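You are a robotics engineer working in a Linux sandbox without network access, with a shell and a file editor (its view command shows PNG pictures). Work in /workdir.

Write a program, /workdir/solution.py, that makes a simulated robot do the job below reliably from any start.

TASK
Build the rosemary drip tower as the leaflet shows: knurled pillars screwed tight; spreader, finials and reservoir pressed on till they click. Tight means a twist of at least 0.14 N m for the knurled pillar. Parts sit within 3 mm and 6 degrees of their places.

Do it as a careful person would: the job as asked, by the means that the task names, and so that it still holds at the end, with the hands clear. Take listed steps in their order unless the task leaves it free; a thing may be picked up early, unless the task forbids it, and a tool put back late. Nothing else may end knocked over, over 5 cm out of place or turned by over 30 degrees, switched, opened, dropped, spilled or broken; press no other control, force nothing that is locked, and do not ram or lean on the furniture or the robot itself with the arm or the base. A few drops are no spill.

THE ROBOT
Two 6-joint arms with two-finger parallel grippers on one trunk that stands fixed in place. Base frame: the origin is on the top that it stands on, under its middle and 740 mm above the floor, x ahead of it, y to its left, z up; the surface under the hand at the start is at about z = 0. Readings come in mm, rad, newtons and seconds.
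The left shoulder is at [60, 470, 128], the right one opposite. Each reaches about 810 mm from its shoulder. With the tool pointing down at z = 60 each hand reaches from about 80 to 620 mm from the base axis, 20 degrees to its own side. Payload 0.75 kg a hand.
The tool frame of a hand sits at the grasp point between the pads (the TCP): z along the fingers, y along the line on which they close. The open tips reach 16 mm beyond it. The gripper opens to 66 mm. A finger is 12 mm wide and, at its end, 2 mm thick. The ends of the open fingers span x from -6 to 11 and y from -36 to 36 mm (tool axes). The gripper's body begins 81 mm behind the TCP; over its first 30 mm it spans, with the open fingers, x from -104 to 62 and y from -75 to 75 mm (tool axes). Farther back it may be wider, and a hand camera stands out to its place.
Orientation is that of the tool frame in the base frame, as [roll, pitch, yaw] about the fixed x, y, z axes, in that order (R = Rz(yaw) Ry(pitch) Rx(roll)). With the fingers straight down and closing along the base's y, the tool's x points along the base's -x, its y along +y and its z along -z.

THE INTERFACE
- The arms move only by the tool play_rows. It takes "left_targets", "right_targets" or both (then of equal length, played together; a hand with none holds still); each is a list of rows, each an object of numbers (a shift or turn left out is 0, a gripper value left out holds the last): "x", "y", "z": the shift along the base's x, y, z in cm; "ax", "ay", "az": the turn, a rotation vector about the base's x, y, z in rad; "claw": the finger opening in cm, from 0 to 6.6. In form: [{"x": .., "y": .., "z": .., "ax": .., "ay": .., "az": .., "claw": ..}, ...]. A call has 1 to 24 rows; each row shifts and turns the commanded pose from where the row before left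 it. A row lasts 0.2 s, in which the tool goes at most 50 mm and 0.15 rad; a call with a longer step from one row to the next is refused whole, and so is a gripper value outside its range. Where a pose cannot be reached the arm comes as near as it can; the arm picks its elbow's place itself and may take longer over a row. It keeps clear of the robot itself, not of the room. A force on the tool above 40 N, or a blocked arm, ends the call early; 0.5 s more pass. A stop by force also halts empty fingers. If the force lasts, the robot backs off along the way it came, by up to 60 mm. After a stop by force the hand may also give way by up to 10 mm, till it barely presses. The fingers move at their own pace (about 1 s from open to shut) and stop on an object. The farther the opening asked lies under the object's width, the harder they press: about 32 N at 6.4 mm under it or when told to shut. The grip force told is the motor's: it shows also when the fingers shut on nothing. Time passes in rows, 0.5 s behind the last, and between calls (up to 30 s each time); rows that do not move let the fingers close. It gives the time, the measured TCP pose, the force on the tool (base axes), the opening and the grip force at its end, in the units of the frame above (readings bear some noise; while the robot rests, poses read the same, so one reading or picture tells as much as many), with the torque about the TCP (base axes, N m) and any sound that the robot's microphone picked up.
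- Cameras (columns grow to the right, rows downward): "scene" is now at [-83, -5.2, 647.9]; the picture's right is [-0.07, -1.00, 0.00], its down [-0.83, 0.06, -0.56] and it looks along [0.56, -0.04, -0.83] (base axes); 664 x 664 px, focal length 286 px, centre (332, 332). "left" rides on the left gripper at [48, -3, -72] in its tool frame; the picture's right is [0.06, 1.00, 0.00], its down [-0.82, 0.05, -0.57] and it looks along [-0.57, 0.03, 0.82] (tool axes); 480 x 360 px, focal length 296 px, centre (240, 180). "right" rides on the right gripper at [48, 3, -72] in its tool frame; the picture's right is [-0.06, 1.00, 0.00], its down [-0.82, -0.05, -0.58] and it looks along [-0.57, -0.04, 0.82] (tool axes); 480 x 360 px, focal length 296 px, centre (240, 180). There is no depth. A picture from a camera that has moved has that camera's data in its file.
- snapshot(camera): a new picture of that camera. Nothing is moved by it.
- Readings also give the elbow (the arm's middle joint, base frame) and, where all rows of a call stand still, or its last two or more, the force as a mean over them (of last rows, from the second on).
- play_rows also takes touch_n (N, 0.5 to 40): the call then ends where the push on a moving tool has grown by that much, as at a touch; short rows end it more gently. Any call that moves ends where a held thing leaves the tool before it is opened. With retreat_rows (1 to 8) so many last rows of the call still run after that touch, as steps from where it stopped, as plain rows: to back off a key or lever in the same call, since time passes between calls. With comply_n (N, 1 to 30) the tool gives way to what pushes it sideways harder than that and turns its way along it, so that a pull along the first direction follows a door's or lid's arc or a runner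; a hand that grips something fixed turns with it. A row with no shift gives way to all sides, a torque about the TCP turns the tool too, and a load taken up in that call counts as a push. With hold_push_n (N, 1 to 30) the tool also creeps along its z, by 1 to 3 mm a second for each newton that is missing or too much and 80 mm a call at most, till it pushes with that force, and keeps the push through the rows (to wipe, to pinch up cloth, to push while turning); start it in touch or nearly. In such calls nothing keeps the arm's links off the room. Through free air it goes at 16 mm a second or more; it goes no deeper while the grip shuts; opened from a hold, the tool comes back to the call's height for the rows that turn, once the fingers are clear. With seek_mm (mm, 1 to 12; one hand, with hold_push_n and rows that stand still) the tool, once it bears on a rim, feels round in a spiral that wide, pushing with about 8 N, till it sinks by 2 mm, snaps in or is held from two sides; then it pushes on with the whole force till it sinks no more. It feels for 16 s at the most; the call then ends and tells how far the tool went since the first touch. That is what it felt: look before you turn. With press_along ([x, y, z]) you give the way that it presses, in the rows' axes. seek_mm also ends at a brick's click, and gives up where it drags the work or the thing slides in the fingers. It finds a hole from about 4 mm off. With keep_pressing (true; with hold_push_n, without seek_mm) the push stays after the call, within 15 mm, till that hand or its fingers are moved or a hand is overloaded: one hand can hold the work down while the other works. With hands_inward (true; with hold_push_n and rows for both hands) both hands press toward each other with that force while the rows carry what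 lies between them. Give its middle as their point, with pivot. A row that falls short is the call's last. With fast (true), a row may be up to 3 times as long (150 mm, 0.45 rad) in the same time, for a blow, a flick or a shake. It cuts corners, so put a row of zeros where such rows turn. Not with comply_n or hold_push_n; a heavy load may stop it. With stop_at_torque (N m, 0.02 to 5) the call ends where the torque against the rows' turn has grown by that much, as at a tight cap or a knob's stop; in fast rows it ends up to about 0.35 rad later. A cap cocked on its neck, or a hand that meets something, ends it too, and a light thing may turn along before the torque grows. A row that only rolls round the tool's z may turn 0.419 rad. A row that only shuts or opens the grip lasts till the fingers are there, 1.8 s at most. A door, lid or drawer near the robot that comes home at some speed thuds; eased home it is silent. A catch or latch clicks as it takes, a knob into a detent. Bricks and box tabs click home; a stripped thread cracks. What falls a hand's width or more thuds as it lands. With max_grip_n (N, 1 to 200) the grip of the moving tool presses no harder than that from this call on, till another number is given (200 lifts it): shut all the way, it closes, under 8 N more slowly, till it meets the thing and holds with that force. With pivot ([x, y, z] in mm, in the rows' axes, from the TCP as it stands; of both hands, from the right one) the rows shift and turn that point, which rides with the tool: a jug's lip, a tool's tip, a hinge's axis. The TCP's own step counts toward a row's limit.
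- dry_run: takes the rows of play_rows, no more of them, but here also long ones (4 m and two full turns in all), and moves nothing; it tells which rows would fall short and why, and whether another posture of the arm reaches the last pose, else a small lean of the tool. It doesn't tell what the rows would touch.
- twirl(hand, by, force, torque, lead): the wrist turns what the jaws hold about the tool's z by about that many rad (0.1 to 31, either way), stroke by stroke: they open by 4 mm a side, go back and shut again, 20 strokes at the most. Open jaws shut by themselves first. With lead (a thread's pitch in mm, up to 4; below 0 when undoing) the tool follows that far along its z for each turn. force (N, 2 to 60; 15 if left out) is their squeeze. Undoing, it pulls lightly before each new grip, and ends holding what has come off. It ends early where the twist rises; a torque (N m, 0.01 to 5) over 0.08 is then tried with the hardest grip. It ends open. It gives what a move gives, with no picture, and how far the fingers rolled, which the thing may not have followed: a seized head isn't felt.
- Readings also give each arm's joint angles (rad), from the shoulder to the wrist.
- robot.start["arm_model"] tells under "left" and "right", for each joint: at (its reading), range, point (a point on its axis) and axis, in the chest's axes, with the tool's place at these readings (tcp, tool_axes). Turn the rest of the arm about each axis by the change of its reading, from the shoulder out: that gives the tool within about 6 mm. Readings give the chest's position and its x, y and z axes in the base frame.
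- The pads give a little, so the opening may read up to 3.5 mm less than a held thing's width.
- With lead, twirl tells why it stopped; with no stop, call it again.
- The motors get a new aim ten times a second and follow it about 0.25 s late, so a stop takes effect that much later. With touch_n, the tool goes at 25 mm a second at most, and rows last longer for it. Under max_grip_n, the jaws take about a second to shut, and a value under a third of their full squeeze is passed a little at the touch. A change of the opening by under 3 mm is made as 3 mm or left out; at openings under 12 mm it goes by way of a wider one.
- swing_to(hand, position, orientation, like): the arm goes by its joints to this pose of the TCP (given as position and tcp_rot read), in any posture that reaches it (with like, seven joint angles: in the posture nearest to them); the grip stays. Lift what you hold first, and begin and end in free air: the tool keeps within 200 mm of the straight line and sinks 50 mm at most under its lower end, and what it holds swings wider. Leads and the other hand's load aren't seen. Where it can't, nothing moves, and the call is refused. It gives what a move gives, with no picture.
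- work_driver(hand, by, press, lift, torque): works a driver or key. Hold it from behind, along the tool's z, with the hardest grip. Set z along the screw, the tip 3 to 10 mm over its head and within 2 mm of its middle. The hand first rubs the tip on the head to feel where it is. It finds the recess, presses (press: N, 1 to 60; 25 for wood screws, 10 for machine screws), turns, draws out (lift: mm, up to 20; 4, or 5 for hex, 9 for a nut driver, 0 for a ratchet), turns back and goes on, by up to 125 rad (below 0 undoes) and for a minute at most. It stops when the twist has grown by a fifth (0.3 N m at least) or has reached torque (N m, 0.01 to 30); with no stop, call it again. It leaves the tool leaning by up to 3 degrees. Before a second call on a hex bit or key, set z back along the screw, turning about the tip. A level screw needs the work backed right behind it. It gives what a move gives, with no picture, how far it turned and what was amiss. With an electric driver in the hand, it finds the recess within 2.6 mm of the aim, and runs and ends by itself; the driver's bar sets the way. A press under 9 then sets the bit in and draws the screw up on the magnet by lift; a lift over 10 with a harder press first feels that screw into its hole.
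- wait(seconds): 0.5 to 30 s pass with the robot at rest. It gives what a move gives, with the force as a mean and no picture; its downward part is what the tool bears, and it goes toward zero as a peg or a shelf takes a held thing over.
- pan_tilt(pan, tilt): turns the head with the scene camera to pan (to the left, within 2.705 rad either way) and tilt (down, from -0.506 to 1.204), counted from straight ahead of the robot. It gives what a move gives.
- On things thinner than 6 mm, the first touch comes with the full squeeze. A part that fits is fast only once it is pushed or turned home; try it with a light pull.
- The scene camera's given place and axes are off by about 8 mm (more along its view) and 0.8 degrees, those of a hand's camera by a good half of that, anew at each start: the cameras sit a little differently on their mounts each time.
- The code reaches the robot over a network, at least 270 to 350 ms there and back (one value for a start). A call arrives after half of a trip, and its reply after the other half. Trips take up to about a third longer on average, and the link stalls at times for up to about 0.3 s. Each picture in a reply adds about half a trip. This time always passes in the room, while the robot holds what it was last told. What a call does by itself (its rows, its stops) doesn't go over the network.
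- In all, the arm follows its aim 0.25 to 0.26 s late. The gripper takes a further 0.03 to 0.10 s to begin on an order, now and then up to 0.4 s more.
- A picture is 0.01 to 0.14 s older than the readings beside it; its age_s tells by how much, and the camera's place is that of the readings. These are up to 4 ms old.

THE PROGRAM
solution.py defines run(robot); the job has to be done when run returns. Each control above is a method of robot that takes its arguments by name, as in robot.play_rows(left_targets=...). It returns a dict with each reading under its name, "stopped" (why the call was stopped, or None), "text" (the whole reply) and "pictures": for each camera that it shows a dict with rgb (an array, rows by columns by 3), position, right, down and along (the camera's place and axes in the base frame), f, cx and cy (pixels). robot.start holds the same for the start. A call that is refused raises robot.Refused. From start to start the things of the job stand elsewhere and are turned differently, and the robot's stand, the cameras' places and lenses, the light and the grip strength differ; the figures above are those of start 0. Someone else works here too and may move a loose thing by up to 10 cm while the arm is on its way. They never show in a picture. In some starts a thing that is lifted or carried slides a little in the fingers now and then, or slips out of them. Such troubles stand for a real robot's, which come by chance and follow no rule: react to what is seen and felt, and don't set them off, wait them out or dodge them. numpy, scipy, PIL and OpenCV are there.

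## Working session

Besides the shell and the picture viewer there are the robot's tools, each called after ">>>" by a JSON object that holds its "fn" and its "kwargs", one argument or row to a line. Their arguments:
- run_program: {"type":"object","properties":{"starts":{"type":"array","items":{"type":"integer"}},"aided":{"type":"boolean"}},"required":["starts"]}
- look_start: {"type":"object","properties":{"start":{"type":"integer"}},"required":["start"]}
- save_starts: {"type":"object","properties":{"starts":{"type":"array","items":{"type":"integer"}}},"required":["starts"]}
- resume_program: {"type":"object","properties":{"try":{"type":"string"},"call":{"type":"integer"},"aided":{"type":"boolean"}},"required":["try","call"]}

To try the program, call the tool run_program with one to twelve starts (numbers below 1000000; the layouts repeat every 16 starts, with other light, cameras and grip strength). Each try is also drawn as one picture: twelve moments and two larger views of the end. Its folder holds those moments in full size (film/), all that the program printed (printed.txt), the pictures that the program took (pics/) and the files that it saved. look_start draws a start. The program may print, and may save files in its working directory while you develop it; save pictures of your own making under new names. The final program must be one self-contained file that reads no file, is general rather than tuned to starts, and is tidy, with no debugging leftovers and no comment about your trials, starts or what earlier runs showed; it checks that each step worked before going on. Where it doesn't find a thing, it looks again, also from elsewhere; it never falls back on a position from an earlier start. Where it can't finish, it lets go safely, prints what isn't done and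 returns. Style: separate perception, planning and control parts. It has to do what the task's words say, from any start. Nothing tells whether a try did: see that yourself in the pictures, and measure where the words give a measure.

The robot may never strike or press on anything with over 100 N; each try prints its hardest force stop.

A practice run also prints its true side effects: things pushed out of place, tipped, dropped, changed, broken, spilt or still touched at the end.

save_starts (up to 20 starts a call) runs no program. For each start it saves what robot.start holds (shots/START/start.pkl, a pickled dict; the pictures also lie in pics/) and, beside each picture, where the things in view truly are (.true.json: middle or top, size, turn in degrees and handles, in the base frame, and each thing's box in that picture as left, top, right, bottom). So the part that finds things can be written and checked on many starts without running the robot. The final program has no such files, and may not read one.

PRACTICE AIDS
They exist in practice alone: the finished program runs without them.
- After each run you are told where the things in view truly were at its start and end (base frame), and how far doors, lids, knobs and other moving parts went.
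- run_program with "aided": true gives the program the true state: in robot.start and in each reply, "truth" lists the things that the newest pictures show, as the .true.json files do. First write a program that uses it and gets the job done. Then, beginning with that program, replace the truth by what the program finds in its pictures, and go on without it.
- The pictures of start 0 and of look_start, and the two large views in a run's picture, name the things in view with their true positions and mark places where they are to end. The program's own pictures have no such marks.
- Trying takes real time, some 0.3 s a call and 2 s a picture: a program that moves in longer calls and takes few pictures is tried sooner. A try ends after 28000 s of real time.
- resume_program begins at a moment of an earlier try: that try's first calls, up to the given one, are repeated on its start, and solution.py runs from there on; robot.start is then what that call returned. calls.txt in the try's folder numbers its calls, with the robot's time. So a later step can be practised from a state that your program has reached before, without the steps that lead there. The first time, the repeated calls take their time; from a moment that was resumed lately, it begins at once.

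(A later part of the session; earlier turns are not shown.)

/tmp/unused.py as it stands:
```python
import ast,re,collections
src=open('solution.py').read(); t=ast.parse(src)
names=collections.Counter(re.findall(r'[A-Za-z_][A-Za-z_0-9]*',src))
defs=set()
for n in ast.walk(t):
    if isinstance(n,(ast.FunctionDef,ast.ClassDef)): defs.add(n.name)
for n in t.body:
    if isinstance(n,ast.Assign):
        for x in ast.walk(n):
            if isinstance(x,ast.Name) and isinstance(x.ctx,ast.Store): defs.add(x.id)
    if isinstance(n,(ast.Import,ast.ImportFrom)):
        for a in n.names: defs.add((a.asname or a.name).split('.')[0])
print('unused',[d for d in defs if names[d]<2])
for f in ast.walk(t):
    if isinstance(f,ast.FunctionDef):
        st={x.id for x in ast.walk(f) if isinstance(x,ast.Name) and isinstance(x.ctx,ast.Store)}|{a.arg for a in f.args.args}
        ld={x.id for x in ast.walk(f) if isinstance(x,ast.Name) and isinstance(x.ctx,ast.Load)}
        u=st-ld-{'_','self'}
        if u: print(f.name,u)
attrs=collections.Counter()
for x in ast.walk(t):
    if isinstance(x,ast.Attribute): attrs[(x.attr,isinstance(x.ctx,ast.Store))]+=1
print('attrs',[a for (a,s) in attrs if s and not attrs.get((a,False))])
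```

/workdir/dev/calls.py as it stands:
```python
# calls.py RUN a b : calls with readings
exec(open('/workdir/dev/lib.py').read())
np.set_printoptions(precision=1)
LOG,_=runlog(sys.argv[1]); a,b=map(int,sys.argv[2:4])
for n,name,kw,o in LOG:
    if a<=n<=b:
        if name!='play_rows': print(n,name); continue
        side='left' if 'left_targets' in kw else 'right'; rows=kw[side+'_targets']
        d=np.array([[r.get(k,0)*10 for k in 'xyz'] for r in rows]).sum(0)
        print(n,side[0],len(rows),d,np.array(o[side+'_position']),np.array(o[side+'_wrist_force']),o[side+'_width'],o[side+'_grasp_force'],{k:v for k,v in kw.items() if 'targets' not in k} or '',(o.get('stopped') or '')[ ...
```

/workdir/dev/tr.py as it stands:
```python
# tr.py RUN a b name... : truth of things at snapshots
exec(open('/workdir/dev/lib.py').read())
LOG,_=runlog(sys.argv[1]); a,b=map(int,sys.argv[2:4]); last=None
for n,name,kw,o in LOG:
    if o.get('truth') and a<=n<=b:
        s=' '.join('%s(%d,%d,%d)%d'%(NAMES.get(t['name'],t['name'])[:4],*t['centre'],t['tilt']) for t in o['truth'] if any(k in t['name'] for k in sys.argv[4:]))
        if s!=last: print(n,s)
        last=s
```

>>> {"fn": "run_program", "kwargs": {
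  "starts": [64,58,61,62,66,68],
  "aided": true
}}

```text
start 64: the program ran to its end; ended at 652 s after 378 calls; force stops 0; side effects: none; picture: runs/043_start64/film.png
truly, at the start (base frame, mm): tower base middle [237.0, -34.0, 17.0], turned 91.0 degrees; drip saucer middle [70.0, -165.0, 7.0], turned -32.0 degrees; beaker middle [308.0, -307.0, 26.0], turned -44.0 degrees; plain pillar middle [436.0, 146.0, 58.0], turned -92.0 degrees; plain pillar middle [361.0, 148.0, 58.0], turned -92.0 degrees; dark shelf middle [391.0, 0.0, 16.0], turned -97.0 degrees; pale shelf middle [466.0, -10.0, 16.0], turned -97.0 degrees; herb chamber middle [565.0, -304.0, 31.0], turned -163.0 degrees; stem filter middle [272.0, -185.0, 35.0], turned -138.0 degrees; rosemary basket middle [340.0, 311.0, 27.0], turned 73.0 degrees; drip nozzle middle [451.0, -316.0, 46.0], turned -90.0 degrees; sealing ring middle [255.0, 148.0, 10.0], turned 1.0 degrees; reservoir lid middle [217.0, -426.0, 8.0], turned -27.0 degrees; vent stopper middle [451.0, -376.0, 41.0], turned -90.0 degrees; knurled pillar middle [440.0, 286.0, 63.0], turned -92.0 degrees; finial middle [102.0, 93.0, 11.0], turned 145.0 degrees
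truly, at the end (base frame, mm): tower base middle [227.0, -36.0, 17.0], turned 93.0 degrees; drip saucer middle [228.0, -36.0, 27.0], turned -63.0 degrees; beaker middle [228.0, -36.0, 51.0], turned -20.0 degrees; plain pillar middle [436.0, 146.0, 58.0], turned -92.0 degrees; plain pillar middle [361.0, 148.0, 58.0], turned -92.0 degrees; dark shelf middle [391.0, 0.0, 16.0], turned -97.0 degrees; pale shelf middle [466.0, -10.0, 16.0], turned -97.0 degrees; herb chamber middle [565.0, -304.0, 31.0], turned -163.0 degrees; stem filter middle [272.0, -185.0, 35.0], turned -138.0 degrees; rosemary basket middle [340.0, 311.0, 27.0], turned 73.0 degrees; sealing ring middle [255.0, 148.0, 10.0], turned 1.0 degrees; reservoir lid middle [217.0, -426.0, 8.0], turned -27.0 degrees; vent stopper middle [451.0, -376.0, 41.0], turned -90.0 degrees; knurled pillar middle [231.0, -104.0, 75.0], turned -145.0 degrees; finial middle [102.0, 93.0, 11.0], turned 145.0 degrees; knurled pillar middle [224.0, 32.0, 75.0], turned -155.0 degrees
cpu 28 calls 378   stroke 0.06 [ 0.8 -0.3 -1.4] [-0.17, 0.07, -0.12] [3.3, 11.8, 1.7]

start 58: the program ran to its end; ended at 607 s after 370 calls; force stops 0; side effects: none; picture: runs/043_start58/film.png
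truly, at the start (base frame, mm): tower base middle [227.0, -2.0, 17.0], turned -68.0 degrees; drip saucer middle [90.0, -139.0, 7.0], turned 176.0 degrees; beaker middle [298.0, -195.0, 26.0], turned -170.0 degrees; plain pillar middle [420.0, 155.0, 58.0], turned -90.0 degrees; plain pillar middle [345.0, 155.0, 58.0], turned -90.0 degrees; dark shelf middle [384.0, 20.0, 16.0], turned -88.0 degrees; pale shelf middle [460.0, 23.0, 16.0], turned -88.0 degrees; herb chamber middle [291.0, -476.0, 31.0], turned 141.0 degrees; stem filter middle [193.0, -326.0, 35.0], turned 163.0 degrees; rosemary basket middle [159.0, 204.0, 19.0], turned -39.0 degrees; drip nozzle middle [406.0, -254.0, 46.0], turned -84.0 degrees; sealing ring middle [513.0, 287.0, 4.0], turned 41.0 degrees; reservoir lid middle [551.0, -433.0, 8.0], turned 17.0 degrees; vent stopper middle [411.0, -314.0, 41.0], turned -84.0 degrees; knurled pillar middle [420.0, 295.0, 63.0], turned -90.0 degrees; finial middle [279.0, 265.0, 19.0], turned 8.0 degrees
truly, at the end (base frame, mm): tower base middle [227.0, -3.0, 17.0], turned -68.0 degrees; drip saucer middle [227.0, -4.0, 27.0], turned 176.0 degrees; beaker middle [227.0, -5.0, 51.0], turned -140.0 degrees; plain pillar middle [345.0, 155.0, 58.0], turned -90.0 degrees; dark shelf middle [384.0, 20.0, 16.0], turned -88.0 degrees; pale shelf middle [460.0, 23.0, 16.0], turned -88.0 degrees; herb chamber middle [291.0, -476.0, 31.0], turned 141.0 degrees; stem filter middle [193.0, -326.0, 35.0], turned 163.0 degrees; rosemary basket middle [159.0, 204.0, 19.0], turned -39.0 degrees; drip nozzle middle [406.0, -254.0, 46.0], turned -84.0 degrees; reservoir lid middle [551.0, -433.0, 8.0], turned 17.0 degrees; vent stopper middle [411.0, -314.0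, 41.0], turned -84.0 degrees; knurled pillar middle [252.0, -66.0, 75.0], turned -135.0 degrees; finial middle [279.0, 265.0, 19.0], turned 8.0 degrees; knurled pillar middle [202.0, 61.0, 75.0], turned -120.0 degrees; spreader disc middle [170.0, 302.0, 5.0], turned 100.0 degrees
cpu 24 calls 370   stroke 0.55 [-0.2  2.7 -4.4] [0.09, 0.03, -0.11] [0.8, -1.4, 0.2]

start 61: the program ran to its end; ended at 662 s after 386 calls; force stops 0; side effects: none; picture: runs/043_start61/film.png
truly, at the start (base frame, mm): tower base middle [287.0, -105.0, 17.0], turned -91.0 degrees; drip saucer middle [146.0, -173.0, 7.0], turned -177.0 degrees; beaker middle [297.0, -549.0, 26.0], turned -91.0 degrees; plain pillar middle [428.0, 47.0, 58.0], turned -92.0 degrees; plain pillar middle [353.0, 49.0, 58.0], turned -92.0 degrees; dark shelf middle [404.0, -110.0, 16.0], turned -90.0 degrees; pale shelf middle [480.0, -110.0, 16.0], turned -90.0 degrees; herb chamber middle [258.0, -278.0, 31.0], turned -173.0 degrees; stem filter middle [375.0, -272.0, 35.0], turned -165.0 degrees; rosemary basket middle [534.0, 269.0, 19.0], turned 29.0 degrees; drip nozzle middle [467.0, -406.0, 46.0], turned -90.0 degrees; sealing ring middle [137.0, 203.0, 4.0], turned 80.0 degrees; reservoir lid middle [216.0, -383.0, 8.0], turned 77.0 degrees; knurled pillar middle [432.0, 187.0, 63.0], turned -92.0 degrees; finial middle [196.0, 123.0, 11.0], turned 165.0 degrees; knurled pillar middle [430.0, 117.0, 63.0], turned -92.0 degrees
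truly, at the end (base frame, mm): tower base middle [286.0, -106.0, 17.0], turned -91.0 degrees; drip saucer middle [286.0, -107.0, 27.0], turned 170.0 degrees; beaker middle [287.0, -107.0, 51.0], turned -17.0 degrees; plain pillar middle [353.0, 49.0, 58.0], turned -92.0 degrees; dark shelf middle [404.0, -110.0, 16.0], turned -90.0 degrees; pale shelf middle [480.0, -110.0, 16.0], turned -90.0 degrees; herb chamber middle [258.0, -278.0, 31.0], turned -173.0 degrees; stem filter middle [375.0, -272.0, 35.0], turned -165.0 degrees; rosemary basket middle [534.0, 269.0, 19.0], turned 29.0 degrees; drip nozzle middle [467.0, -406.0, 46.0], turned -90.0 degrees; sealing ring middle [137.0, 203.0, 4.0], turned 80.0 degrees; reservoir lid middle [216.0, -383.0, 8.0], turned 77.0 degrees; vent stopper middle [467.0, -466.0, 41.0], turned -90.0 degrees; knurled pillar middle [285.0, -174.0, 75.0], turned -150.0 degrees; finial middle [196.0, 123.0, 11.0], turned 165.0 degrees; knurled pillar middle [286.0, -38.0, 75.0], turned -120.0 degrees
cpu 24 calls 386   stroke 0.33 [ 0.1 -1.3 -3.6] [0.27, -0.21, -0.17] [-2.3, -3.5, -0.2]

start 62: the program ran to its end; ended at 610 s after 363 calls; force stops 0; side effects: none; picture: runs/043_start62/film.png
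truly, at the start (base frame, mm): tower base middle [165.0, -73.0, 17.0], turned -90.0 degrees; drip saucer middle [170.0, -318.0, 7.0], turned -160.0 degrees; beaker middle [70.0, -251.0, 26.0], turned 95.0 degrees; plain pillar middle [376.0, 192.0, 58.0], turned -88.0 degrees; plain pillar middle [301.0, 189.0, 58.0], turned -88.0 degrees; dark shelf middle [329.0, 44.0, 16.0], turned -85.0 degrees; pale shelf middle [405.0, 51.0, 16.0], turned -85.0 degrees; herb chamber middle [343.0, -397.0, 31.0], turned 154.0 degrees; stem filter middle [277.0, -99.0, 35.0], turned 18.0 degrees; rosemary basket middle [228.0, 71.0, 19.0], turned 167.0 degrees; drip nozzle middle [408.0, -180.0, 46.0], turned -81.0 degrees; sealing ring middle [439.0, 311.0, 4.0], turned -90.0 degrees; reservoir lid middle [305.0, -251.0, 8.0], turned 121.0 degrees; vent stopper middle [417.0, -239.0, 41.0], turned -81.0 degrees; knurled pillar middle [370.0, 332.0, 63.0], turned -88.0 degrees; finial middle [138.0, 312.0, 11.0], turned 39.0 degrees
truly, at the end (base frame, mm): tower base middle [165.0, -74.0, 17.0], turned -90.0 degrees; drip saucer middle [165.0, -73.0, 27.0], turned -145.0 degrees; beaker middle [165.0, -72.0, 51.0], turned 79.0 degrees; plain pillar middle [376.0, 192.0, 58.0], turned -88.0 degrees; plain pillar middle [301.0, 189.0, 58.0], turned -88.0 degrees; dark shelf middle [329.0, 44.0, 16.0], turned -85.0 degrees; pale shelf middle [405.0, 51.0, 16.0], turned -85.0 degrees; herb chamber middle [343.0, -397.0, 31.0], turned 154.0 degrees; stem filter middle [277.0, -99.0, 35.0], turned 18.0 degrees; rosemary basket middle [228.0, 71.0, 19.0], turned 167.0 degrees; sealing ring middle [439.0, 311.0, 4.0], turned -90.0 degrees; reservoir lid middle [305.0, -251.0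, 8.0], turned 121.0 degrees; knurled pillar middle [165.0, -142.0, 75.0], turned -129.0 degrees; finial middle [138.0, 312.0, 11.0], turned 39.0 degrees; knurled pillar middle [165.0, -6.0, 75.0], turned -147.0 degrees; finial middle [69.0, 338.0, 11.0], turned 172.0 degrees
cpu 22 calls 363   stroke 0.04 [-0.1 -0.8 -0.8] [0.27, 0.03, -0.24] [-0.9, -1.7, -1.9]

start 66: the program ran to its end; ended at 634 s after 372 calls; force stops 0; side effects: none; picture: runs/043_start66/film.png
truly, at the start (base frame, mm): tower base middle [216.0, -88.0, 17.0], turned -90.0 degrees; drip saucer middle [88.0, -157.0, 7.0], turned -86.0 degrees; beaker middle [324.0, -410.0, 26.0], turned 54.0 degrees; plain pillar middle [370.0, 55.0, 58.0], turned -90.0 degrees; plain pillar middle [295.0, 55.0, 58.0], turned -90.0 degrees; dark shelf middle [338.0, -139.0, 16.0], turned -88.0 degrees; pale shelf middle [414.0, -135.0, 16.0], turned -88.0 degrees; herb chamber middle [519.0, -393.0, 31.0], turned 133.0 degrees; stem filter middle [278.0, -550.0, 35.0], turned 143.0 degrees; rosemary basket middle [478.0, 173.0, 19.0], turned 142.0 degrees; drip nozzle middle [405.0, -365.0, 46.0], turned -90.0 degrees; sealing ring middle [152.0, 226.0, 4.0], turned -169.0 degrees; reservoir lid middle [118.0, -313.0, 8.0], turned -90.0 degrees; vent stopper middle [405.0, -425.0, 41.0], turned -90.0 degrees; knurled pillar middle [370.0, 195.0, 63.0], turned -90.0 degrees; finial middle [80.0, 140.0, 11.0], turned -141.0 degrees
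truly, at the end (base frame, mm): tower base middle [215.0, -90.0, 17.0], turned -90.0 degrees; drip saucer middle [214.0, -89.0, 27.0], turned -101.0 degrees; beaker middle [214.0, -88.0, 51.0], turned 114.0 degrees; plain pillar middle [370.0, 56.0, 58.0], turned -90.0 degrees; dark shelf middle [338.0, -139.0, 16.0], turned -88.0 degrees; pale shelf middle [414.0, -135.0, 16.0], turned -88.0 degrees; herb chamber middle [519.0, -393.0, 31.0], turned 133.0 degrees; stem filter middle [278.0, -550.0, 35.0], turned 143.0 degrees; rosemary basket middle [478.0, 173.0, 19.0], turned 142.0 degrees; sealing ring middle [152.0, 226.0, 4.0], turned -169.0 degrees; reservoir lid middle [118.0, -313.0, 8.0], turned -90.0 degrees; knurled pillar middle [215.0, -158.0, 75.0], turned -113.0 degrees; finial middle [80.0, 140.0, 11.0], turned -141.0 degrees; knurled pillar middle [215.0, -22.0, 75.0], turned -131.0 degrees; finial middle [219.0, 79.0, 19.0], turned 140.0 degrees; spreader disc middle [121.0, -43.0, 5.0], turned -25.0 degrees
cpu 25 calls 372   stroke 0.12 [-0.7  0.2 -0.1] [-0.41, 0.03, -0.28] [2.9, 10.9, 4.9]

start 68: the program ran to its end; ended at 631 s after 373 calls; force stops 0; side effects: none; picture: runs/043_start68/film.png
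truly, at the start (base frame, mm): tower base middle [269.0, 11.0, 17.0], turned -98.0 degrees; drip saucer middle [227.0, -187.0, 7.0], turned 77.0 degrees; beaker middle [281.0, -371.0, 26.0], turned 177.0 degrees; plain pillar middle [420.0, 205.0, 58.0], turned -90.0 degrees; plain pillar middle [345.0, 205.0, 58.0], turned -90.0 degrees; dark shelf middle [393.0, 46.0, 16.0], turned -86.0 degrees; pale shelf middle [469.0, 51.0, 16.0], turned -86.0 degrees; herb chamber middle [349.0, -202.0, 31.0], turned -3.0 degrees; stem filter middle [536.0, -349.0, 35.0], turned 63.0 degrees; rosemary basket middle [506.0, 381.0, 19.0], turned 144.0 degrees; drip nozzle middle [434.0, -189.0, 46.0], turned -96.0 degrees; sealing ring middle [474.0, 191.0, 4.0], turned -34.0 degrees; reservoir lid middle [561.0, -252.0, 8.0], turned 31.0 degrees; vent stopper middle [428.0, -248.0, 41.0], turned -96.0 degrees; knurled pillar middle [420.0, 345.0, 63.0], turned -90.0 degrees; finial middle [174.0, 158.0, 11.0], turned 76.0 degrees
truly, at the end (base frame, mm): tower base middle [268.0, 10.0, 17.0], turned -98.0 degrees; drip saucer middle [269.0, 11.0, 27.0], turned 77.0 degrees; beaker middle [270.0, 10.0, 51.0], turned -152.0 degrees; plain pillar middle [420.0, 205.0, 58.0], turned -90.0 degrees; plain pillar middle [345.0, 205.0, 58.0], turned -90.0 degrees; dark shelf middle [393.0, 46.0, 16.0], turned -86.0 degrees; pale shelf middle [469.0, 51.0, 16.0], turned -86.0 degrees; herb chamber middle [349.0, -202.0, 31.0], turned -3.0 degrees; stem filter middle [536.0, -349.0, 35.0], turned 63.0 degrees; rosemary basket middle [506.0, 381.0, 19.0], turned 144.0 degrees; drip nozzle middle [434.0, -189.0, 46.0], turned -96.0 degrees; sealing ring middle [474.0, 191.0,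 4.0], turned -34.0 degrees; reservoir lid middle [561.0, -252.0, 8.0], turned 31.0 degrees; vent stopper middle [428.0, -248.0, 41.0], turned -96.0 degrees; knurled pillar middle [259.0, -57.0, 75.0], turned -135.0 degrees; finial middle [174.0, 158.0, 11.0], turned 76.0 degrees
cpu 24 calls 373   stroke 0.26 [-0.7  0.4 -1.9] [-0.05, 0.06, -0.17] [1.3, -0.4, -0.1]
```

```bash
cd /workdir && for f in runs/043_*/out.txt; do echo $f; grep -E "stroke|Trying|== knurled" $f | sed -E 's/  stroke ([-0-9.]+) \[([^]]*)\] \[[^,]*,[^,]*, ([^]]*)\].*/\1(\3)/' | cut -c1-60 | tr '\n' ' '; echo; done
```

```text
runs/043_start58/out.txt
== knurled pillar 0 call 144 cpu 18 3.29(0.09) 3.3(0.06) 3.29(0.07) 3.29(0.07) 3.29(0.08) 2.5(-0.28) 0.09(-0.15) == knurled pillar 1 call 264 cpu 21 3.29(0.05) 3.29(0.04) 3.29(0.0) 3.29(0.06) 3.29(0.05) 3.08(-0.23) 0.55(-0.11) 
runs/043_start61/out.txt
== knurled pillar 0 call 132 cpu 18 3.3(0.05) 3.3(0.06) 3.29(0.01) 3.28(0.08) 3.3(-0.03) 2.63(-0.3) 0.17(-0.25) == knurled pillar 1 call 257 cpu 21 3.29(0.01) 3.29(0.04) 3.3(0.02) 3.29(0.05) 3.29(0.08) 2.92(-0.19) 0.33(-0.17) 
runs/043_start62/out.txt
== knurled pillar 0 call 126 cpu 17 3.29(0.08) 3.29(0.15) 3.3(0.12) 3.29(0.05) 3.29(0.11) 2.55(-0.34) 0.23(-0.07) == knurled pillar 1 call 251 cpu 19 3.29(0.03) 3.29(0.07) 3.29(0.1) 3.29(0.08) 3.3(0.03) 2.59(-0.15) 0.04(-0.24) 
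runs/043_start64/out.txt
== knurled pillar 0 call 144 cpu 22 3.29(0.13) 3.3(0.09) 3.29(0.06) 3.3(0.03) 3.3(0.07) 2.8(-0.25) 0.24(-0.26) == knurled pillar 1 call 260 cpu 25 3.29(0.12) 3.29(0.07) 3.29(0.01) 3.29(0.03) 3.3(0.07) 3.05(-0.26) 0.06(-0.12) 
runs/043_start66/out.txt
== knurled pillar 0 call 136 cpu 18 3.29(0.13) 3.29(0.12) 3.29(0.06) 3.3(0.04) 3.3(0.08) 2.38(-0.26) 0.07(-0.27) == knurled pillar 1 call 256 cpu 21 3.28(0.11) 3.29(0.01) 3.29(0.08) 3.29(0.04) 3.29(0.07) 2.6(-0.23) 0.12(-0.28) 
runs/043_start68/out.txt
== knurled pillar 0 call 141 cpu 18 3.3(0.07) 3.29(0.05) 3.29(0.04) 3.29(0.09) 3.29(0.07) 2.65(-0.23) 0.1(-0.11) == knurled pillar 1 call 266 cpu 21 3.29(0.04) 3.3(0.01) 3.3(0.09) 3.31(0.02) 3.29(0.04) 2.8(-0.33) 0.26(-0.17) 
```

```bash
cd /workdir; python dev/tr.py 043_start64 60 400 base; grep -E "stroke|== knurled" runs/043_start64/out.txt | cut -c1-120; python dev/calls.py 043_start64 360 378 | cut -c1-190
```

```text
60 base(237,-34,17)0
144 base(227,-37,17)0
300 base(227,-36,17)0
== knurled pillar 0 call 144 cpu 22
  stroke 3.29 [-3.4 -4.1 -1.4] [-0.11, -0.07, 0.13] [-2.7, -3.3, 18.0]
  stroke 3.3 [-4.4 -4.5 -1.3] [-0.15, 0.06, 0.09] [2.0, 1.6, 17.5]
  stroke 3.29 [-3.  -3.6 -1. ] [-0.16, 0.06, 0.06] [1.9, 3.0, 18.4]
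  stroke 3.3 [-2.9 -4.5 -1.5] [-0.25, 0.09, 0.03] [5.6, 8.2, 18.8]
  stroke 3.3 [-2.5 -3.6 -2.1] [-0.15, 0.08, 0.07] [2.5, 3.0, 16.5]
  stroke 2.8 [-3.3 -4.3 -3.1] [0.28, -0.09, -0.25] [-1.5, -2.9, 0.5]
  stroke 0.24 [-0.8 -0.1 -1.4] [-0.2, 0.1, -0.26] [1.7, 3.3, 0.8]
== knurled pillar 1 call 260 cpu 25
  stroke 3.29 [-4.1 -5.2 -0.6] [-0.25, 0.03, 0.12] [3.1, 8.9, 19.4]
  stroke 3.29 [-4.3 -4.2 -1.3] [-0.17, -0.14, 0.07] [-0.8, -3.0, 12.9]
  stroke 3.29 [-4.3 -4.  -2.3] [-0.25, 0.18, 0.01] [2.7, 4.0, 17.8]
  stroke 3.29 [-2.6 -4.4 -3.8] [0.13, 0.1, 0.03] [-1.7, -6.7, 15.8]
  stroke 3.3 [-3.9 -3.9 -1.2] [-0.25, 0.06, 0.07] [3.1, 9.3, 19.8]
  stroke 3.05 [-2.  -4.7 -7.7] [-0.24, 0.11, -0.26] [0.2, 3.9, 1.7]
  stroke 0.06 [ 0.8 -0.3 -1.4] [-0.17, 0.07, -0.12] [3.3, 11.8, 1.7]
360 r 1 [ 4.5 -1.1 -3.4] [226.1  29.2 102.4] [-1.1 -1.9  3.7] 39.4 0.1   
361 r 1 [ 0.2 -0.   0.2] [226.6  28.6 101.3] [0.5 2.8 3.3] 39.4 0.1   
362 r 1 [0 0 0] [227.5  28.1  99.4] [-2.7 -7.6 -1.1] 23.8 33.0 {'max_grip_n': 200}  
363 r 3 [ -3.3  -5.  -27.1] [227.5  27.9  99. ] [-3.  -9.8 17.7] 24.2 33.2   
364 r 24 [0. 0. 0.] [226.8  27.3  93.4] [0.2 3.9 1.7] 23.8 32.7 {'stop_at_torque': 0.17} stopped in row 23 (right hand): the torq 
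365 r 2 [0. 0. 0.] [226.8  27.3  93.4] [0.6 3.2 1.6] 23.8 32.7   
366 r 1 [0 0 0] [226.7  27.6  92.4] [ 4.6 10.5  2.5] 39.8 0.1 {'max_grip_n': 200}  
367 r 22 [0. 0. 0.] [226.9  27.7  89.6] [ 1.3  6.2 -2.1] 39.8 0.1   
368 snapshot
369 r 2 [-3.3  1.6 10.1] [224.7  26.1  92. ] [ 0.3  1.2 -6.4] 39.8 0.1   
370 r 2 [ 3.9  0.4 -2. ] [225.8  28.6 104.3] [ -5.6 -16.6  -1.5] 39.8 0.1   
371 r 1 [ 0.9 -0.4 -1.2] [228.3  28.2 105.5] [-3.  -8.9  0.3] 39.8 0.0   
372 r 1 [-3.4 -0.3  2.2] [227.   28.3 101.3] [ 3.2 13.   3.4] 39.8 0.0   
373 r 1 [0 0 0] [227.3  27.9 101. ] [ 5.1 11.6  2.8] 23.8 32.9 {'max_grip_n': 200}  
374 r 3 [ -1.5  -5.7 -23.9] [227.4  27.6 100.9] [ 3.4  8.9 17.7] 23.8 33.3   
375 r 7 [0. 0. 0.] [227.7  28.1  99.9] [ 3.3 11.8  1.7] 23.8 32.8 {'stop_at_torque': 0.17} stopped in row 3 (right hand): the torqu 
376 r 2 [0. 0. 0.] [227.7  28.1  99.9] [ 2.1  5.8 -0.2] 23.8 33.1   
377 r 1 [0 0 0] [227.8  28.4  99.5] [ 3.8 11.5  2.9] 39.8 0.0 {'max_grip_n': 200}  
378 r 7 [-1.5 -1.6 58.8] [226.5  27.4 156.3] [ -4.1 -10.3  -5.4] 39.8 0.0   
```

```bash
cd /workdir && sed -n 1,36p runs/043_start64/out.txt | cut -c1-260; python dev/tr.py 043_start64 60 146 base saucer beaker; python dev/calls.py 043_start64 118 143 | cut -c1-150
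```

```text
   inspect stopper [ 454.8 -378.9   40.6] [ 452.5 -377.6   40.3] 0 0.70 [ 453.1 -376.7   39.9] 7 0.68
   inspect ring [255.8 146.6   9.1] [255.9 146.5   8.6] 22 0.84
== saucer 0 call 73 cpu 17
    look 75 0.78/1.00 err [0. 0. 0.] tilt 0/0 z 0.0 dar77 pla92 pal55 rin88
saucer right 12 cost 10.3 True
    look 79 0.60/0.96 err [-1.1 -0.7 -0.3] tilt 0/0 z 0.0 bas70 rin74 fin80
    look 81 0.59/0.94 err [-1.2 -0.7 -0.3] tilt 0/0 z 0.0 bas72 rin77 fin82
  width 56.2 57.8 [-0.1 -0.5 -1.4] 32.8
    look 87 0.53/0.87 err [-0.9 -0.7 -0.8] tilt 0/0 z 34.0 bas75 rin77 fin87
  place cost 7.6 [ 1.2  0.4  1.7 -0.   0.9  0.1]
    look 89 0.50/0.86 err [-0.3  1.3 -1.3] tilt 0/1 z 54.0 bas73 dar64 pal66 pla85 pla83 knu71 bas83
    look 92 0.48/0.86 err [-0.5  0.1 -0.7] tilt 0/0 z 31.0 bas58 dar72 pal63 pla88 bas82 rin74
      lower -0.5,0.4,4.1/-0 -0.2,1.2,3.0/-0 0.3,0.6,1.4/-0 0.4,0.6,1.3/1 0.6,1.0,1.4/2 0.9,1.3,1.4/2 0.6,1.6,1.2/3
    tap [0. 0.] [0.3 0.6 1.4]
    look 105 0.54/1.00 err [-0.2  0.7 -0.3] tilt 0/0 z 20.0 bas69 dar71 pal73 pla85 pla84 knu78 bas79
  seated [-0.2  0.7  0. ] 0.0
== beaker 0 call 105 cpu 21
    look 107 0.67/0.86 err [0. 0. 0.] tilt 0/0 z 0.0 dar69 res69 fil55 sau61
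beaker right 12 cost 0.0 True
    look 110 0.77/0.90 err [0.6 0.8 0.5] tilt 0/0 z 0.0 fil56 pal77 res67 noz64 cha68
    look 112 0.77/0.94 err [0.5 0.8 0.4] tilt 0/0 z 0.0 fil42 pal77 res67 noz65 cha63
  width 47.2 49.2 [-0.   0.8  0.5] 32.7
    look 120 0.71/0.77 err [ 0.9  0.9 -0.7] tilt 1/0 z 35.0 fil60 res67 noz69 cha71
  place cost 0.0 [ 1.2  0.3  1.6 -0.   1.   0.1]
    look 122 0.74/0.76 err [-0.2  1.6 -0. ] tilt 0/0 z 62.0 bas73 dar70 sau62 pla77 pla79 knu72
    look 125 0.75/0.75 err [-0.4  0.7 -0.2] tilt 0/0 z 40.0 bas76 dar67 sau51 pla85 pla85 knu71
      lower 0.2,1.9,11.0/1 -0.1,1.5,9.2/1 -0.2,0.9,7.4/1 -0.5,-0.3,5.7/1 -0.0,-0.6,3.9/1 -0.0,-0.5,1.4/0 -0.3,-0.1,0.4/1 -0.3,0.2,0.4/1 -5.4,3.3,0.7/2 -5.3,3.2,0.8/3 -5.0,3.2,0.7/4
    tap [0. 0.] [-0.3 -0.1  0.4]
    look 144 0.86/0.87 err [-3.7 -0.5 -0.3] tilt 0/0 z 25.0 bas19 dar69 pal66 sau14 pla78 pla85 knu72
  seated [-1.5 -0.4 -0.2] 0.1
== knurled pillar 0 call 144 cpu 22
    look 146 0.66/0.77 err [0. 0. 0.] tilt 0/0 z 0.0 dar69 res69 fil53 bea73 sau52
knurled pillar left 24 cost 1.6 True
    look 150 0.62/0.90 err [ 1.7  0.4 -3.9] tilt 0/0 z 8.0 knu74 pla85
    look 152 0.62/0.90 err [ 0.9  0.7 -2.6] tilt 0/0 z 8.0 knu73 pla85
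  width 24.2 24 [ 0.6 -0.2  0.6] 32.9
60 base(237,-34,17)0 sauc(70,-165,7)0 beak(308,-307,26)0
87 base(237,-34,17)0 sauc(72,-164,41)0 beak(308,-307,26)0
89 base(237,-34,17)0 sauc(238,-33,62)1 beak(308,-307,26)0
92 base(237,-34,17)0 sauc(237,-36,38)0 beak(308,-307,26)0
105 base(237,-34,17)0 sauc(237,-34,27)0 beak(308,-307,26)0
120 base(237,-34,17)0 sauc(237,-34,27)0 beak(309,-305,62)0
122 base(237,-34,17)0 sauc(237,-34,27)0 beak(239,-34,88)0
125 base(237,-34,17)0 sauc(237,-34,27)0 beak(238,-36,66)0
144 base(227,-37,17)0 sauc(228,-36,27)0 beak(229,-36,51)0
118 r 1 [0 0 0] [ 309.3 -309.2   46.4] [ 1.5  2.3 -0.3] 47.2 32.7   
119 r 5 [ 3.2  3.6 41. ] [ 310.6 -306.8   81.4] [ 2.6  0.4 -8.5] 47.2 33.6   
120 snapshot
121 r 15 [-72.2 268.1  20.2] [242.5 -36.7 108.4] [-0.1  0.9  3.7] 47.2 33.4   
122 snapshot
123 r 1 [ -1.6   0.3 -12.9] [242.4 -37.1  95.3] [-0.8  0.7  4.8] 47.2 32.6   
124 r 2 [-0.6 -1.4 -3.8] [241.4 -40.   86.2] [2.9 7.2 3.2] 47.2 32.8   
125 snapshot
126 r 1 [ 0.9  4.8 -4.6] [242.1 -37.2  82.6] [ -4.6 -11.5  -1.3] 47.2 32.4   
127 r 1 [-1.2 -4.3  1.8] [240.3 -38.7  82.2] [ 2.5  5.1 -2.5] 47.2 33.2   
128 r 1 [1.8 0.4 0.3] [240.5 -38.9  82.1] [ 0.2  2.1 -0.4] 47.2 33.3   
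129 r 1 [0.1 0.2 0.2] [240.5 -38.9  82.1] [-0.2  1.1 -0.5] 47.2 32.6   
130 r 1 [-0.1 -1.  -2.6] [241.1 -37.8  81.6] [2.1 5.7 2.4] 47.2 33.0   
131 r 1 [-0.2 -0.4 -2.3] [240.8 -38.3  79.8] [1.8 6.  1. ] 47.2 33.2   
132 r 1 [-0.  -0.2 -1.8] [240.7 -38.9  78. ] [2.3 4.  2.3] 47.2 32.8   
133 r 1 [-0.3 -0.  -1.8] [240.4 -40.   76.3] [2.3 6.6 2.1] 47.2 32.0   
134 r 1 [ 0.7  2.4 -2.3] [240.8 -40.1  74.5] [ -4.4 -10.7  -1.7] 47.2 33.2   
135 r 1 [-0.9 -2.3 -1.3] [240.8 -40.3  72. ] [2.4 6.6 1.9] 47.2 32.4   
136 r 1 [ 0.5  2.8 -2.6] [240.6 -39.8  71. ] [ -5.  -10.8  -1.3] 47.2 32.5   
137 r 1 [-0.3 -2.9 -0.4] [240.7 -39.6  71. ] [1.8 5.4 1.9] 47.2 32.6   
138 r 1 [-1.4 -0.2 -2.4] [235.6 -36.8  71.2] [0.2 4.7 5.3] 47.2 32.7   
139 r 1 [ 3.   1.  -0.3] [235.9 -36.5  71.4] [ -7.5 -10.4   4. ] 47.2 32.2   
140 r 1 [-1.3 -3.1 -4.7] [236.  -36.5  71.3] [-1.2  4.5 13.7] 47.2 32.4   
141 r 2 [-4.7  7.6 13. ] [235.9 -36.5  71.3] [ 0.9  0.7 -0.9] 47.2 32.1   
142 r 1 [0 0 0] [235.9 -36.5  71.4] [-0.4  1.1 -1.3] 65.1 0.1 {'max_grip_n': 200}  
143 r 5 [-4.1 -5.2 41.1] [233.7 -41.9 103.9] [ 2.2  2.1 -6.9] 65.1 0.0   
```

```bash
cd /workdir && ./fin && python /tmp/unused.py 2>/dev/null; cp solution.py sol_v044.py; grep -c -E "say\(|# dev|truth" solution.py
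```

```text
2503 lines; longest 133
unused ['__len__', 'run']
attrs []
0
```

>>> {"fn": "run_program", "kwargs": {
  "starts": [70,71,72,73,74,75]
}}

```text
start 70: the program ran to its end; ended at 1982 s after 1341 calls; force stops 1, the hardest at 40 N; side effects: none; picture: runs/044_start70/film.png
truly, at the start (base frame, mm): tower base middle [280.0, 2.0, 17.0], turned -88.0 degrees; drip saucer middle [238.0, -232.0, 7.0], turned 62.0 degrees; beaker middle [349.0, -198.0, 26.0], turned 66.0 degrees; plain pillar middle [420.0, 155.0, 58.0], turned -90.0 degrees; plain pillar middle [345.0, 155.0, 58.0], turned -90.0 degrees; dark shelf middle [392.0, 11.0, 16.0], turned -90.0 degrees; pale shelf middle [468.0, 11.0, 16.0], turned -90.0 degrees; herb chamber middle [241.0, -148.0, 31.0], turned -6.0 degrees; stem filter middle [87.0, -176.0, 35.0], turned -163.0 degrees; rosemary basket middle [512.0, 312.0, 19.0], turned 50.0 degrees; drip nozzle middle [444.0, -230.0, 46.0], turned -92.0 degrees; sealing ring middle [364.0, 360.0, 4.0], turned -117.0 degrees; reservoir lid middle [363.0, -381.0, 8.0], turned 168.0 degrees; vent stopper middle [441.0, -290.0, 41.0], turned -92.0 degrees; knurled pillar middle [420.0, 295.0, 63.0], turned -90.0 degrees; finial middle [481.0, 182.0, 11.0], turned -141.0 degrees
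truly, at the end (base frame, mm): tower base middle [279.0, 2.0, 17.0], turned -88.0 degrees; drip saucer middle [279.0, 1.0, 27.0], turned 73.0 degrees; beaker middle [278.0, 0.0, 51.0], turned 81.0 degrees; plain pillar middle [277.0, 70.0, 166.0], turned -104.0 degrees; plain pillar middle [281.0, -66.0, 166.0], turned -105.0 degrees; dark shelf middle [279.0, 1.0, 112.0], turned -88.0 degrees; pale shelf middle [279.0, 2.0, 202.0], turned -88.0 degrees; herb chamber middle [279.0, 1.0, 115.0], turned 24.0 degrees; rosemary basket middle [278.0, 1.0, 139.0], turned 6.0 degrees; drip nozzle middle [279.0, 2.0, 212.0], turned -67.0 degrees; sealing ring middle [278.0, 2.0, 220.0], turned -95.0 degrees; reservoir lid middle [279.0, 1.0, 280.0], turned -117.0 degrees; vent stopper middle [279.0, 1.0, 288.0], turned -62.0 degrees; knurled pillar middle [282.0, -66.0, 75.0], turned -139.0 degrees; finial middle [281.0, -66.0, 217.0], turned 145.0 degrees; knurled pillar middle [277.0, 70.0, 75.0], turned -120.0 degrees
Trying again: the basket did not go home.
The tower is built.

start 71: the program ran to its end; ended at 2441 s after 1738 calls; force stops 0; side effects: none; picture: runs/044_start71/film.png
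truly, at the start (base frame, mm): tower base middle [189.0, 57.0, 17.0], turned 83.0 degrees; drip saucer middle [152.0, -115.0, 7.0], turned 81.0 degrees; beaker middle [70.0, -170.0, 26.0], turned 89.0 degrees; plain pillar middle [370.0, 205.0, 58.0], turned -90.0 degrees; plain pillar middle [295.0, 205.0, 58.0], turned -90.0 degrees; dark shelf middle [327.0, 66.0, 16.0], turned -98.0 degrees; pale shelf middle [402.0, 56.0, 16.0], turned -98.0 degrees; herb chamber middle [292.0, -228.0, 31.0], turned 100.0 degrees; stem filter middle [493.0, -281.0, 35.0], turned -154.0 degrees; rosemary basket middle [230.0, 317.0, 27.0], turned -68.0 degrees; drip nozzle middle [405.0, -198.0, 46.0], turned -94.0 degrees; sealing ring middle [461.0, 288.0, 4.0], turned 0.0 degrees; reservoir lid middle [102.0, -300.0, 8.0], turned 139.0 degrees; vent stopper middle [401.0, -258.0, 41.0], turned -94.0 degrees; knurled pillar middle [370.0, 345.0, 63.0], turned -90.0 degrees; finial middle [239.0, 396.0, 9.0], turned -4.0 degrees
truly, at the end (base frame, mm): tower base middle [188.0, 59.0, 17.0], turned 83.0 degrees; drip saucer middle [188.0, 60.0, 27.0], turned 96.0 degrees; beaker middle [189.0, 60.0, 51.0], turned 73.0 degrees; plain pillar middle [197.0, 126.0, 166.0], turned -121.0 degrees; plain pillar middle [180.0, -9.0, 166.0], turned -119.0 degrees; dark shelf middle [189.0, 59.0, 112.0], turned -97.0 degrees; pale shelf middle [188.0, 59.0, 202.0], turned -97.0 degrees; herb chamber middle [189.0, 59.0, 115.0], turned 132.0 degrees; rosemary basket middle [188.0, 59.0, 139.0], turned -179.0 degrees; drip nozzle middle [187.0, 59.0, 212.0], turned -63.0 degrees; sealing ring middle [187.0, 59.0, 220.0], turned -13.0 degrees; reservoir lid middle [187.0, 59.0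, 280.0], turned 19.0 degrees; vent stopper middle [187.0, 58.0, 288.0], turned -94.0 degrees; knurled pillar middle [197.0, 126.0, 75.0], turned -149.0 degrees; finial middle [197.0, 126.0, 217.0], turned -87.0 degrees; knurled pillar middle [180.0, -9.0, 75.0], turned -119.0 degrees
A view is left out: there is no room for the camera.
Trying again: row 4 (row 4: the arm would meet the robot's body; short by 5.0 mm and 0.0 rad).
Trying again: row 1 (row 1: the arm would meet the robot's body; short by 6.0 mm and 0.0 rad).
Trying again: row 3 (row 3: the arm would meet the robot's body; short by 6.0 mm and 0.0 rad).
Trying again: row 1 (row 1: the arm would meet the robot's body; short by 8.0 mm and 0.017 rad).
The tower is built.

start 72: the program ran to its end; ended at 1939 s after 1267 calls; force stops 1, the hardest at 40 N; side effects: none; picture: runs/044_start72/film.png
truly, at the start (base frame, mm): tower base middle [240.0, -60.0, 17.0], turned -90.0 degrees; drip saucer middle [531.0, -388.0, 7.0], turned -171.0 degrees; beaker middle [34.0, -333.0, 26.0], turned 22.0 degrees; plain pillar middle [370.0, 105.0, 58.0], turned -90.0 degrees; plain pillar middle [295.0, 105.0, 58.0], turned -90.0 degrees; dark shelf middle [354.0, -60.0, 16.0], turned -90.0 degrees; pale shelf middle [430.0, -60.0, 16.0], turned -90.0 degrees; herb chamber middle [258.0, -397.0, 31.0], turned -70.0 degrees; stem filter middle [205.0, -318.0, 35.0], turned 171.0 degrees; rosemary basket middle [455.0, 280.0, 19.0], turned -123.0 degrees; drip nozzle middle [424.0, -328.0, 46.0], turned -88.0 degrees; sealing ring middle [132.0, 110.0, 4.0], turned -75.0 degrees; reservoir lid middle [223.0, -224.0, 8.0], turned 114.0 degrees; vent stopper middle [426.0, -388.0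, 41.0], turned -88.0 degrees; knurled pillar middle [370.0, 245.0, 63.0], turned -90.0 degrees; finial middle [462.0, 189.0, 11.0], turned -15.0 degrees
truly, at the end (base frame, mm): tower base middle [239.0, -59.0, 17.0], turned -90.0 degrees; drip saucer middle [238.0, -59.0, 27.0], turned -125.0 degrees; beaker middle [237.0, -60.0, 51.0], turned -22.0 degrees; plain pillar middle [239.0, -127.0, 166.0], turned -118.0 degrees; plain pillar middle [239.0, 9.0, 166.0], turned -106.0 degrees; dark shelf middle [238.0, -59.0, 112.0], turned -90.0 degrees; pale shelf middle [239.0, -59.0, 202.0], turned -90.0 degrees; herb chamber middle [237.0, -60.0, 115.0], turned 5.0 degrees; rosemary basket middle [237.0, -59.0, 139.0], turned 162.0 degrees; drip nozzle middle [239.0, -59.0, 212.0], turned -42.0 degrees; sealing ring middle [239.0, -60.0, 220.0], turned -107.0 degrees; reservoir lid middle [238.0, -59.0, 280.0], turned 139.0 degrees; vent stopper middle [238.0, -59.0, 288.0], turned -44.0 degrees; knurled pillar middle [239.0, -127.0, 75.0], turned -148.0 degrees; finial middle [239.0, -127.0, 217.0], turned -16.0 degrees; knurled pillar middle [239.0, 9.0, 75.0], turned -127.0 degrees
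The tower is built.

start 73: the program ran to its end; ended at 4303 s after 2507 calls; force stops 1, the hardest at 40 N; side effects: none; picture: runs/044_start73/film.png
truly, at the start (base frame, mm): tower base middle [292.0, 5.0, 17.0], turned -87.0 degrees; drip saucer middle [190.0, -256.0, 7.0], turned 131.0 degrees; beaker middle [109.0, -41.0, 26.0], turned 123.0 degrees; plain pillar middle [418.0, 160.0, 58.0], turned -89.0 degrees; plain pillar middle [344.0, 158.0, 58.0], turned -89.0 degrees; dark shelf middle [404.0, -10.0, 16.0], turned -90.0 degrees; pale shelf middle [480.0, -10.0, 16.0], turned -90.0 degrees; herb chamber middle [513.0, -264.0, 31.0], turned -89.0 degrees; stem filter middle [598.0, -269.0, 35.0], turned -26.0 degrees; rosemary basket middle [247.0, 197.0, 27.0], turned 17.0 degrees; drip nozzle middle [446.0, -259.0, 46.0], turned -93.0 degrees; sealing ring middle [105.0, 199.0, 4.0], turned 34.0 degrees; reservoir lid middle [332.0, -298.0, 8.0], turned -43.0 degrees; vent stopper middle [443.0, -319.0, 41.0], turned -93.0 degrees; knurled pillar middle [416.0, 300.0, 63.0], turned -89.0 degrees; finial middle [487.0, 152.0, 11.0], turned 117.0 degrees
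truly, at the end (base frame, mm): tower base middle [291.0, 4.0, 17.0], turned -87.0 degrees; drip saucer middle [292.0, 4.0, 27.0], turned 141.0 degrees; beaker middle [292.0, 4.0, 51.0], turned 79.0 degrees; plain pillar middle [288.0, 71.0, 166.0], turned -104.0 degrees; plain pillar middle [294.0, -65.0, 166.0], turned -96.0 degrees; dark shelf middle [291.0, 4.0, 112.0], turned -87.0 degrees; pale shelf middle [291.0, 4.0, 202.0], turned -87.0 degrees; herb chamber middle [290.0, 5.0, 115.0], turned -106.0 degrees; rosemary basket middle [290.0, 4.0, 139.0], turned 14.0 degrees; drip nozzle middle [291.0, 4.0, 212.0], turned -62.0 degrees; sealing ring middle [290.0, 4.0, 220.0], turned 63.0 degrees; reservoir lid middle [291.0, 3.0, 280.0], turned 33.0 degrees; vent stopper middle [291.0, 2.0, 288.0], turned -45.0 degrees; knurled pillar middle [295.0, -64.0, 75.0], turned -149.0 degrees; finial middle [288.0, 71.0, 217.0], turned 73.0 degrees; knurled pillar middle [288.0, 72.0, 75.0], turned -134.0 degrees
Trying again: the chamber is not where it should be.
Trying again: the filter is not where it should be.
Trying again: stopped in row 9 (right hand): the held thing left the tool; the commanded pose is now the measured one.
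A view is left out: there is no room for the camera.
A view is left out: there is no room for the camera.
The pale shelf is nowhere to be seen.
Trying again: no pale shelf can be found.
A view is left out: there is no room for the camera.
A view is left out: there is no room for the camera.
The pale shelf is nowhere to be seen.
Trying again: no pale shelf can be found.
A view is left out: there is no room for the camera.
A view is left out: there is no room for the camera.
The pale shelf is nowhere to be seen.
Trying again: no pale shelf can be found.
A view is left out: there is no room for the camera.
A view is left out: there is no room for the camera.
The pale shelf is nowhere to be seen.
Trying again: no pale shelf can be found.
A view is left out: there is no room for the camera.
A view is left out: there is no room for the camera.
The pale shelf is nowhere to be seen.
Trying again: no pale shelf can be found.
A view is left out: there is no room for the camera.
A view is left out: there is no room for the camera.
The pale shelf is nowhere to be seen.
Trying again: no pale shelf can be found.
A view is left out: there is no room for the camera.
A view is left out: there is no room for the camera.
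The tower is built.

start 74: the program ran to its end; ended at 2129 s after 1394 calls; force stops 1, the hardest at 40 N; side effects: none; picture: runs/044_start74/film.png
truly, at the start (base frame, mm): tower base middle [227.0, -2.0, 17.0], turned -68.0 degrees; drip saucer middle [90.0, -139.0, 7.0], turned 176.0 degrees; beaker middle [298.0, -195.0, 26.0], turned -170.0 degrees; plain pillar middle [420.0, 155.0, 58.0], turned -90.0 degrees; plain pillar middle [345.0, 155.0, 58.0], turned -90.0 degrees; dark shelf middle [384.0, 20.0, 16.0], turned -88.0 degrees; pale shelf middle [460.0, 23.0, 16.0], turned -88.0 degrees; herb chamber middle [291.0, -476.0, 31.0], turned 141.0 degrees; stem filter middle [193.0, -326.0, 35.0], turned 163.0 degrees; rosemary basket middle [159.0, 204.0, 19.0], turned -39.0 degrees; drip nozzle middle [406.0, -254.0, 46.0], turned -84.0 degrees; sealing ring middle [513.0, 287.0, 4.0], turned 41.0 degrees; reservoir lid middle [551.0, -433.0, 8.0], turned 17.0 degrees; vent stopper middle [411.0, -314.0, 41.0], turned -84.0 degrees; knurled pillar middle [420.0, 295.0, 63.0], turned -90.0 degrees; finial middle [279.0, 265.0, 19.0], turned 8.0 degrees
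truly, at the end (base frame, mm): tower base middle [227.0, -3.0, 17.0], turned -68.0 degrees; drip saucer middle [228.0, -3.0, 27.0], turned 177.0 degrees; beaker middle [229.0, -4.0, 51.0], turned -140.0 degrees; plain pillar middle [202.0, 60.0, 166.0], turned -120.0 degrees; plain pillar middle [252.0, -66.0, 166.0], turned -104.0 degrees; dark shelf middle [227.0, -4.0, 112.0], turned -68.0 degrees; pale shelf middle [226.0, -3.0, 202.0], turned -68.0 degrees; herb chamber middle [226.0, -3.0, 115.0], turned -120.0 degrees; stem filter middle [227.0, -3.0, 132.0], turned -153.0 degrees; rosemary basket middle [226.0, -3.0, 139.0], turned -68.0 degrees; drip nozzle middle [227.0, -2.0, 212.0], turned -54.0 degrees; sealing ring middle [227.0, -2.0, 220.0], turned -4.0 degrees; reservoir lid middle [227.0, -3.0, 280.0], turned 106.0 degrees; vent stopper middle [226.0, -3.0, 288.0], turned -8.0 degrees; knurled pillar middle [252.0, -66.0, 75.0], turned -135.0 degrees; finial middle [202.0, 60.0, 217.0], turned -22.0 degrees
Trying again: the basket is not where it should be.
The tower is built.

start 75: the program ran to its end; ended at 1558 s after 878 calls; force stops 4, the hardest at 48 N; side effects: cask leaflet was pushed out of place; picture: runs/044_start75/film.png
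truly, at the start (base frame, mm): tower base middle [201.0, -7.0, 17.0], turned 6.0 degrees; drip saucer middle [247.0, -205.0, 7.0], turned -35.0 degrees; beaker middle [218.0, -348.0, 26.0], turned 118.0 degrees; plain pillar middle [420.0, 155.0, 58.0], turned -90.0 degrees; plain pillar middle [345.0, 155.0, 58.0], turned -90.0 degrees; dark shelf middle [374.0, 1.0, 16.0], turned -97.0 degrees; pale shelf middle [450.0, -8.0, 16.0], turned -97.0 degrees; herb chamber middle [542.0, -299.0, 31.0], turned 37.0 degrees; stem filter middle [117.0, -146.0, 35.0], turned -105.0 degrees; rosemary basket middle [499.0, 341.0, 19.0], turned -156.0 degrees; drip nozzle middle [445.0, -254.0, 46.0], turned -85.0 degrees; sealing ring middle [119.0, 160.0, 4.0], turned -36.0 degrees; reservoir lid middle [329.0, -394.0, 8.0], turned -178.0 degrees; vent stopper middle [450.0, -314.0, 41.0], turned -85.0 degrees; knurled pillar middle [420.0, 295.0, 63.0], turned -90.0 degrees; finial middle [212.0, 358.0, 11.0], turned 75.0 degrees
truly, at the end (base frame, mm): tower base middle [200.0, -7.0, 17.0], turned 6.0 degrees; plain pillar middle [420.0, 155.0, 58.0], turned -90.0 degrees; plain pillar middle [345.0, 155.0, 58.0], turned -90.0 degrees; dark shelf middle [201.0, -8.0, 112.0], turned 6.0 degrees; pale shelf middle [450.0, -8.0, 16.0], turned -97.0 degrees; herb chamber middle [201.0, -8.0, 115.0], turned 37.0 degrees; stem filter middle [117.0, -146.0, 35.0], turned -105.0 degrees; rosemary basket middle [499.0, 341.0, 19.0], turned -156.0 degrees; drip nozzle middle [445.0, -254.0, 46.0], turned -85.0 degrees; sealing ring middle [119.0, 160.0, 4.0], turned -36.0 degrees; reservoir lid middle [329.0, -394.0, 8.0], turned -178.0 degrees; vent stopper middle [450.0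, -314.0, 41.0], turned -85.0 degrees; knurled pillar middle [268.0, 0.0, 75.0], turned -134.0 degrees; finial middle [212.0, 358.0, 11.0], turned 75.0 degrees; knurled pillar middle [133.0, -14.0, 75.0], turned -119.0 degrees; finial middle [486.0, 280.0, 11.0], turned 27.0 degrees
A view is left out: there is no room for the camera.
A view is left out: there is no room for the camera.
Trying again: the filter is not where it should be.
A view is left out: row 1 steps farther than a row can; nothing moved.
A view is left out: stopped in row 4 (left hand): the force on the tool passed its limit at 48 N (the readings are from after the stop); the commanded pose is now the measured one.
Trying again: something is in the hand's way.
A view is left out: stopped in row 10 (left hand): the arm was blocked (hand on something outside); the commanded pose is now the measured one.
A view is left out: stopped in row 23 (left hand): the force on the tool passed its limit at 40 N (the readings are from after the stop); the commanded pose is now the measured one.
A view is left out: stopped in row 6 (left hand): the arm was blocked (hand on something outside); the commanded pose is now the measured one.
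A view is left out: stopped in row 8 (left hand): the arm was blocked (hand on something outside); the commanded pose is now the measured one.
The filter is nowhere to be seen.
Trying again: no filter can be found.
Trying again: stopped in row 8 (left hand): the force on the tool passed its limit at 48 N (the readings are from after the stop); the commanded pose is now the measured one.
Trying again: something is in the hand's way.
Trying again: the filter is not where it should be.
A view is left out: stopped in row 9 (left hand): the arm was blocked (hand on something outside); the commanded pose is now the measured one.
A view is left out: stopped in row 5 (left hand): the arm was blocked (hand on something outside); the commanded pose is now the measured one.
The filter is nowhere to be seen.
Trying again: no filter can be found.
Trying again: stopped in row 1 (left hand): the force on the tool passed its limit at 48 N (the readings are from after the stop); the commanded pose is now the measured one.
Giving up: stopped in row 1 (left hand): the force on the tool passed its limit at 48 N (the readings are from after the stop); the commanded pose is now the measured one. Not fitted: filter, basket, spreader, plain pillar, pale shelf, finial, nozzle, ring, reservoir, lid, stopper.
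```

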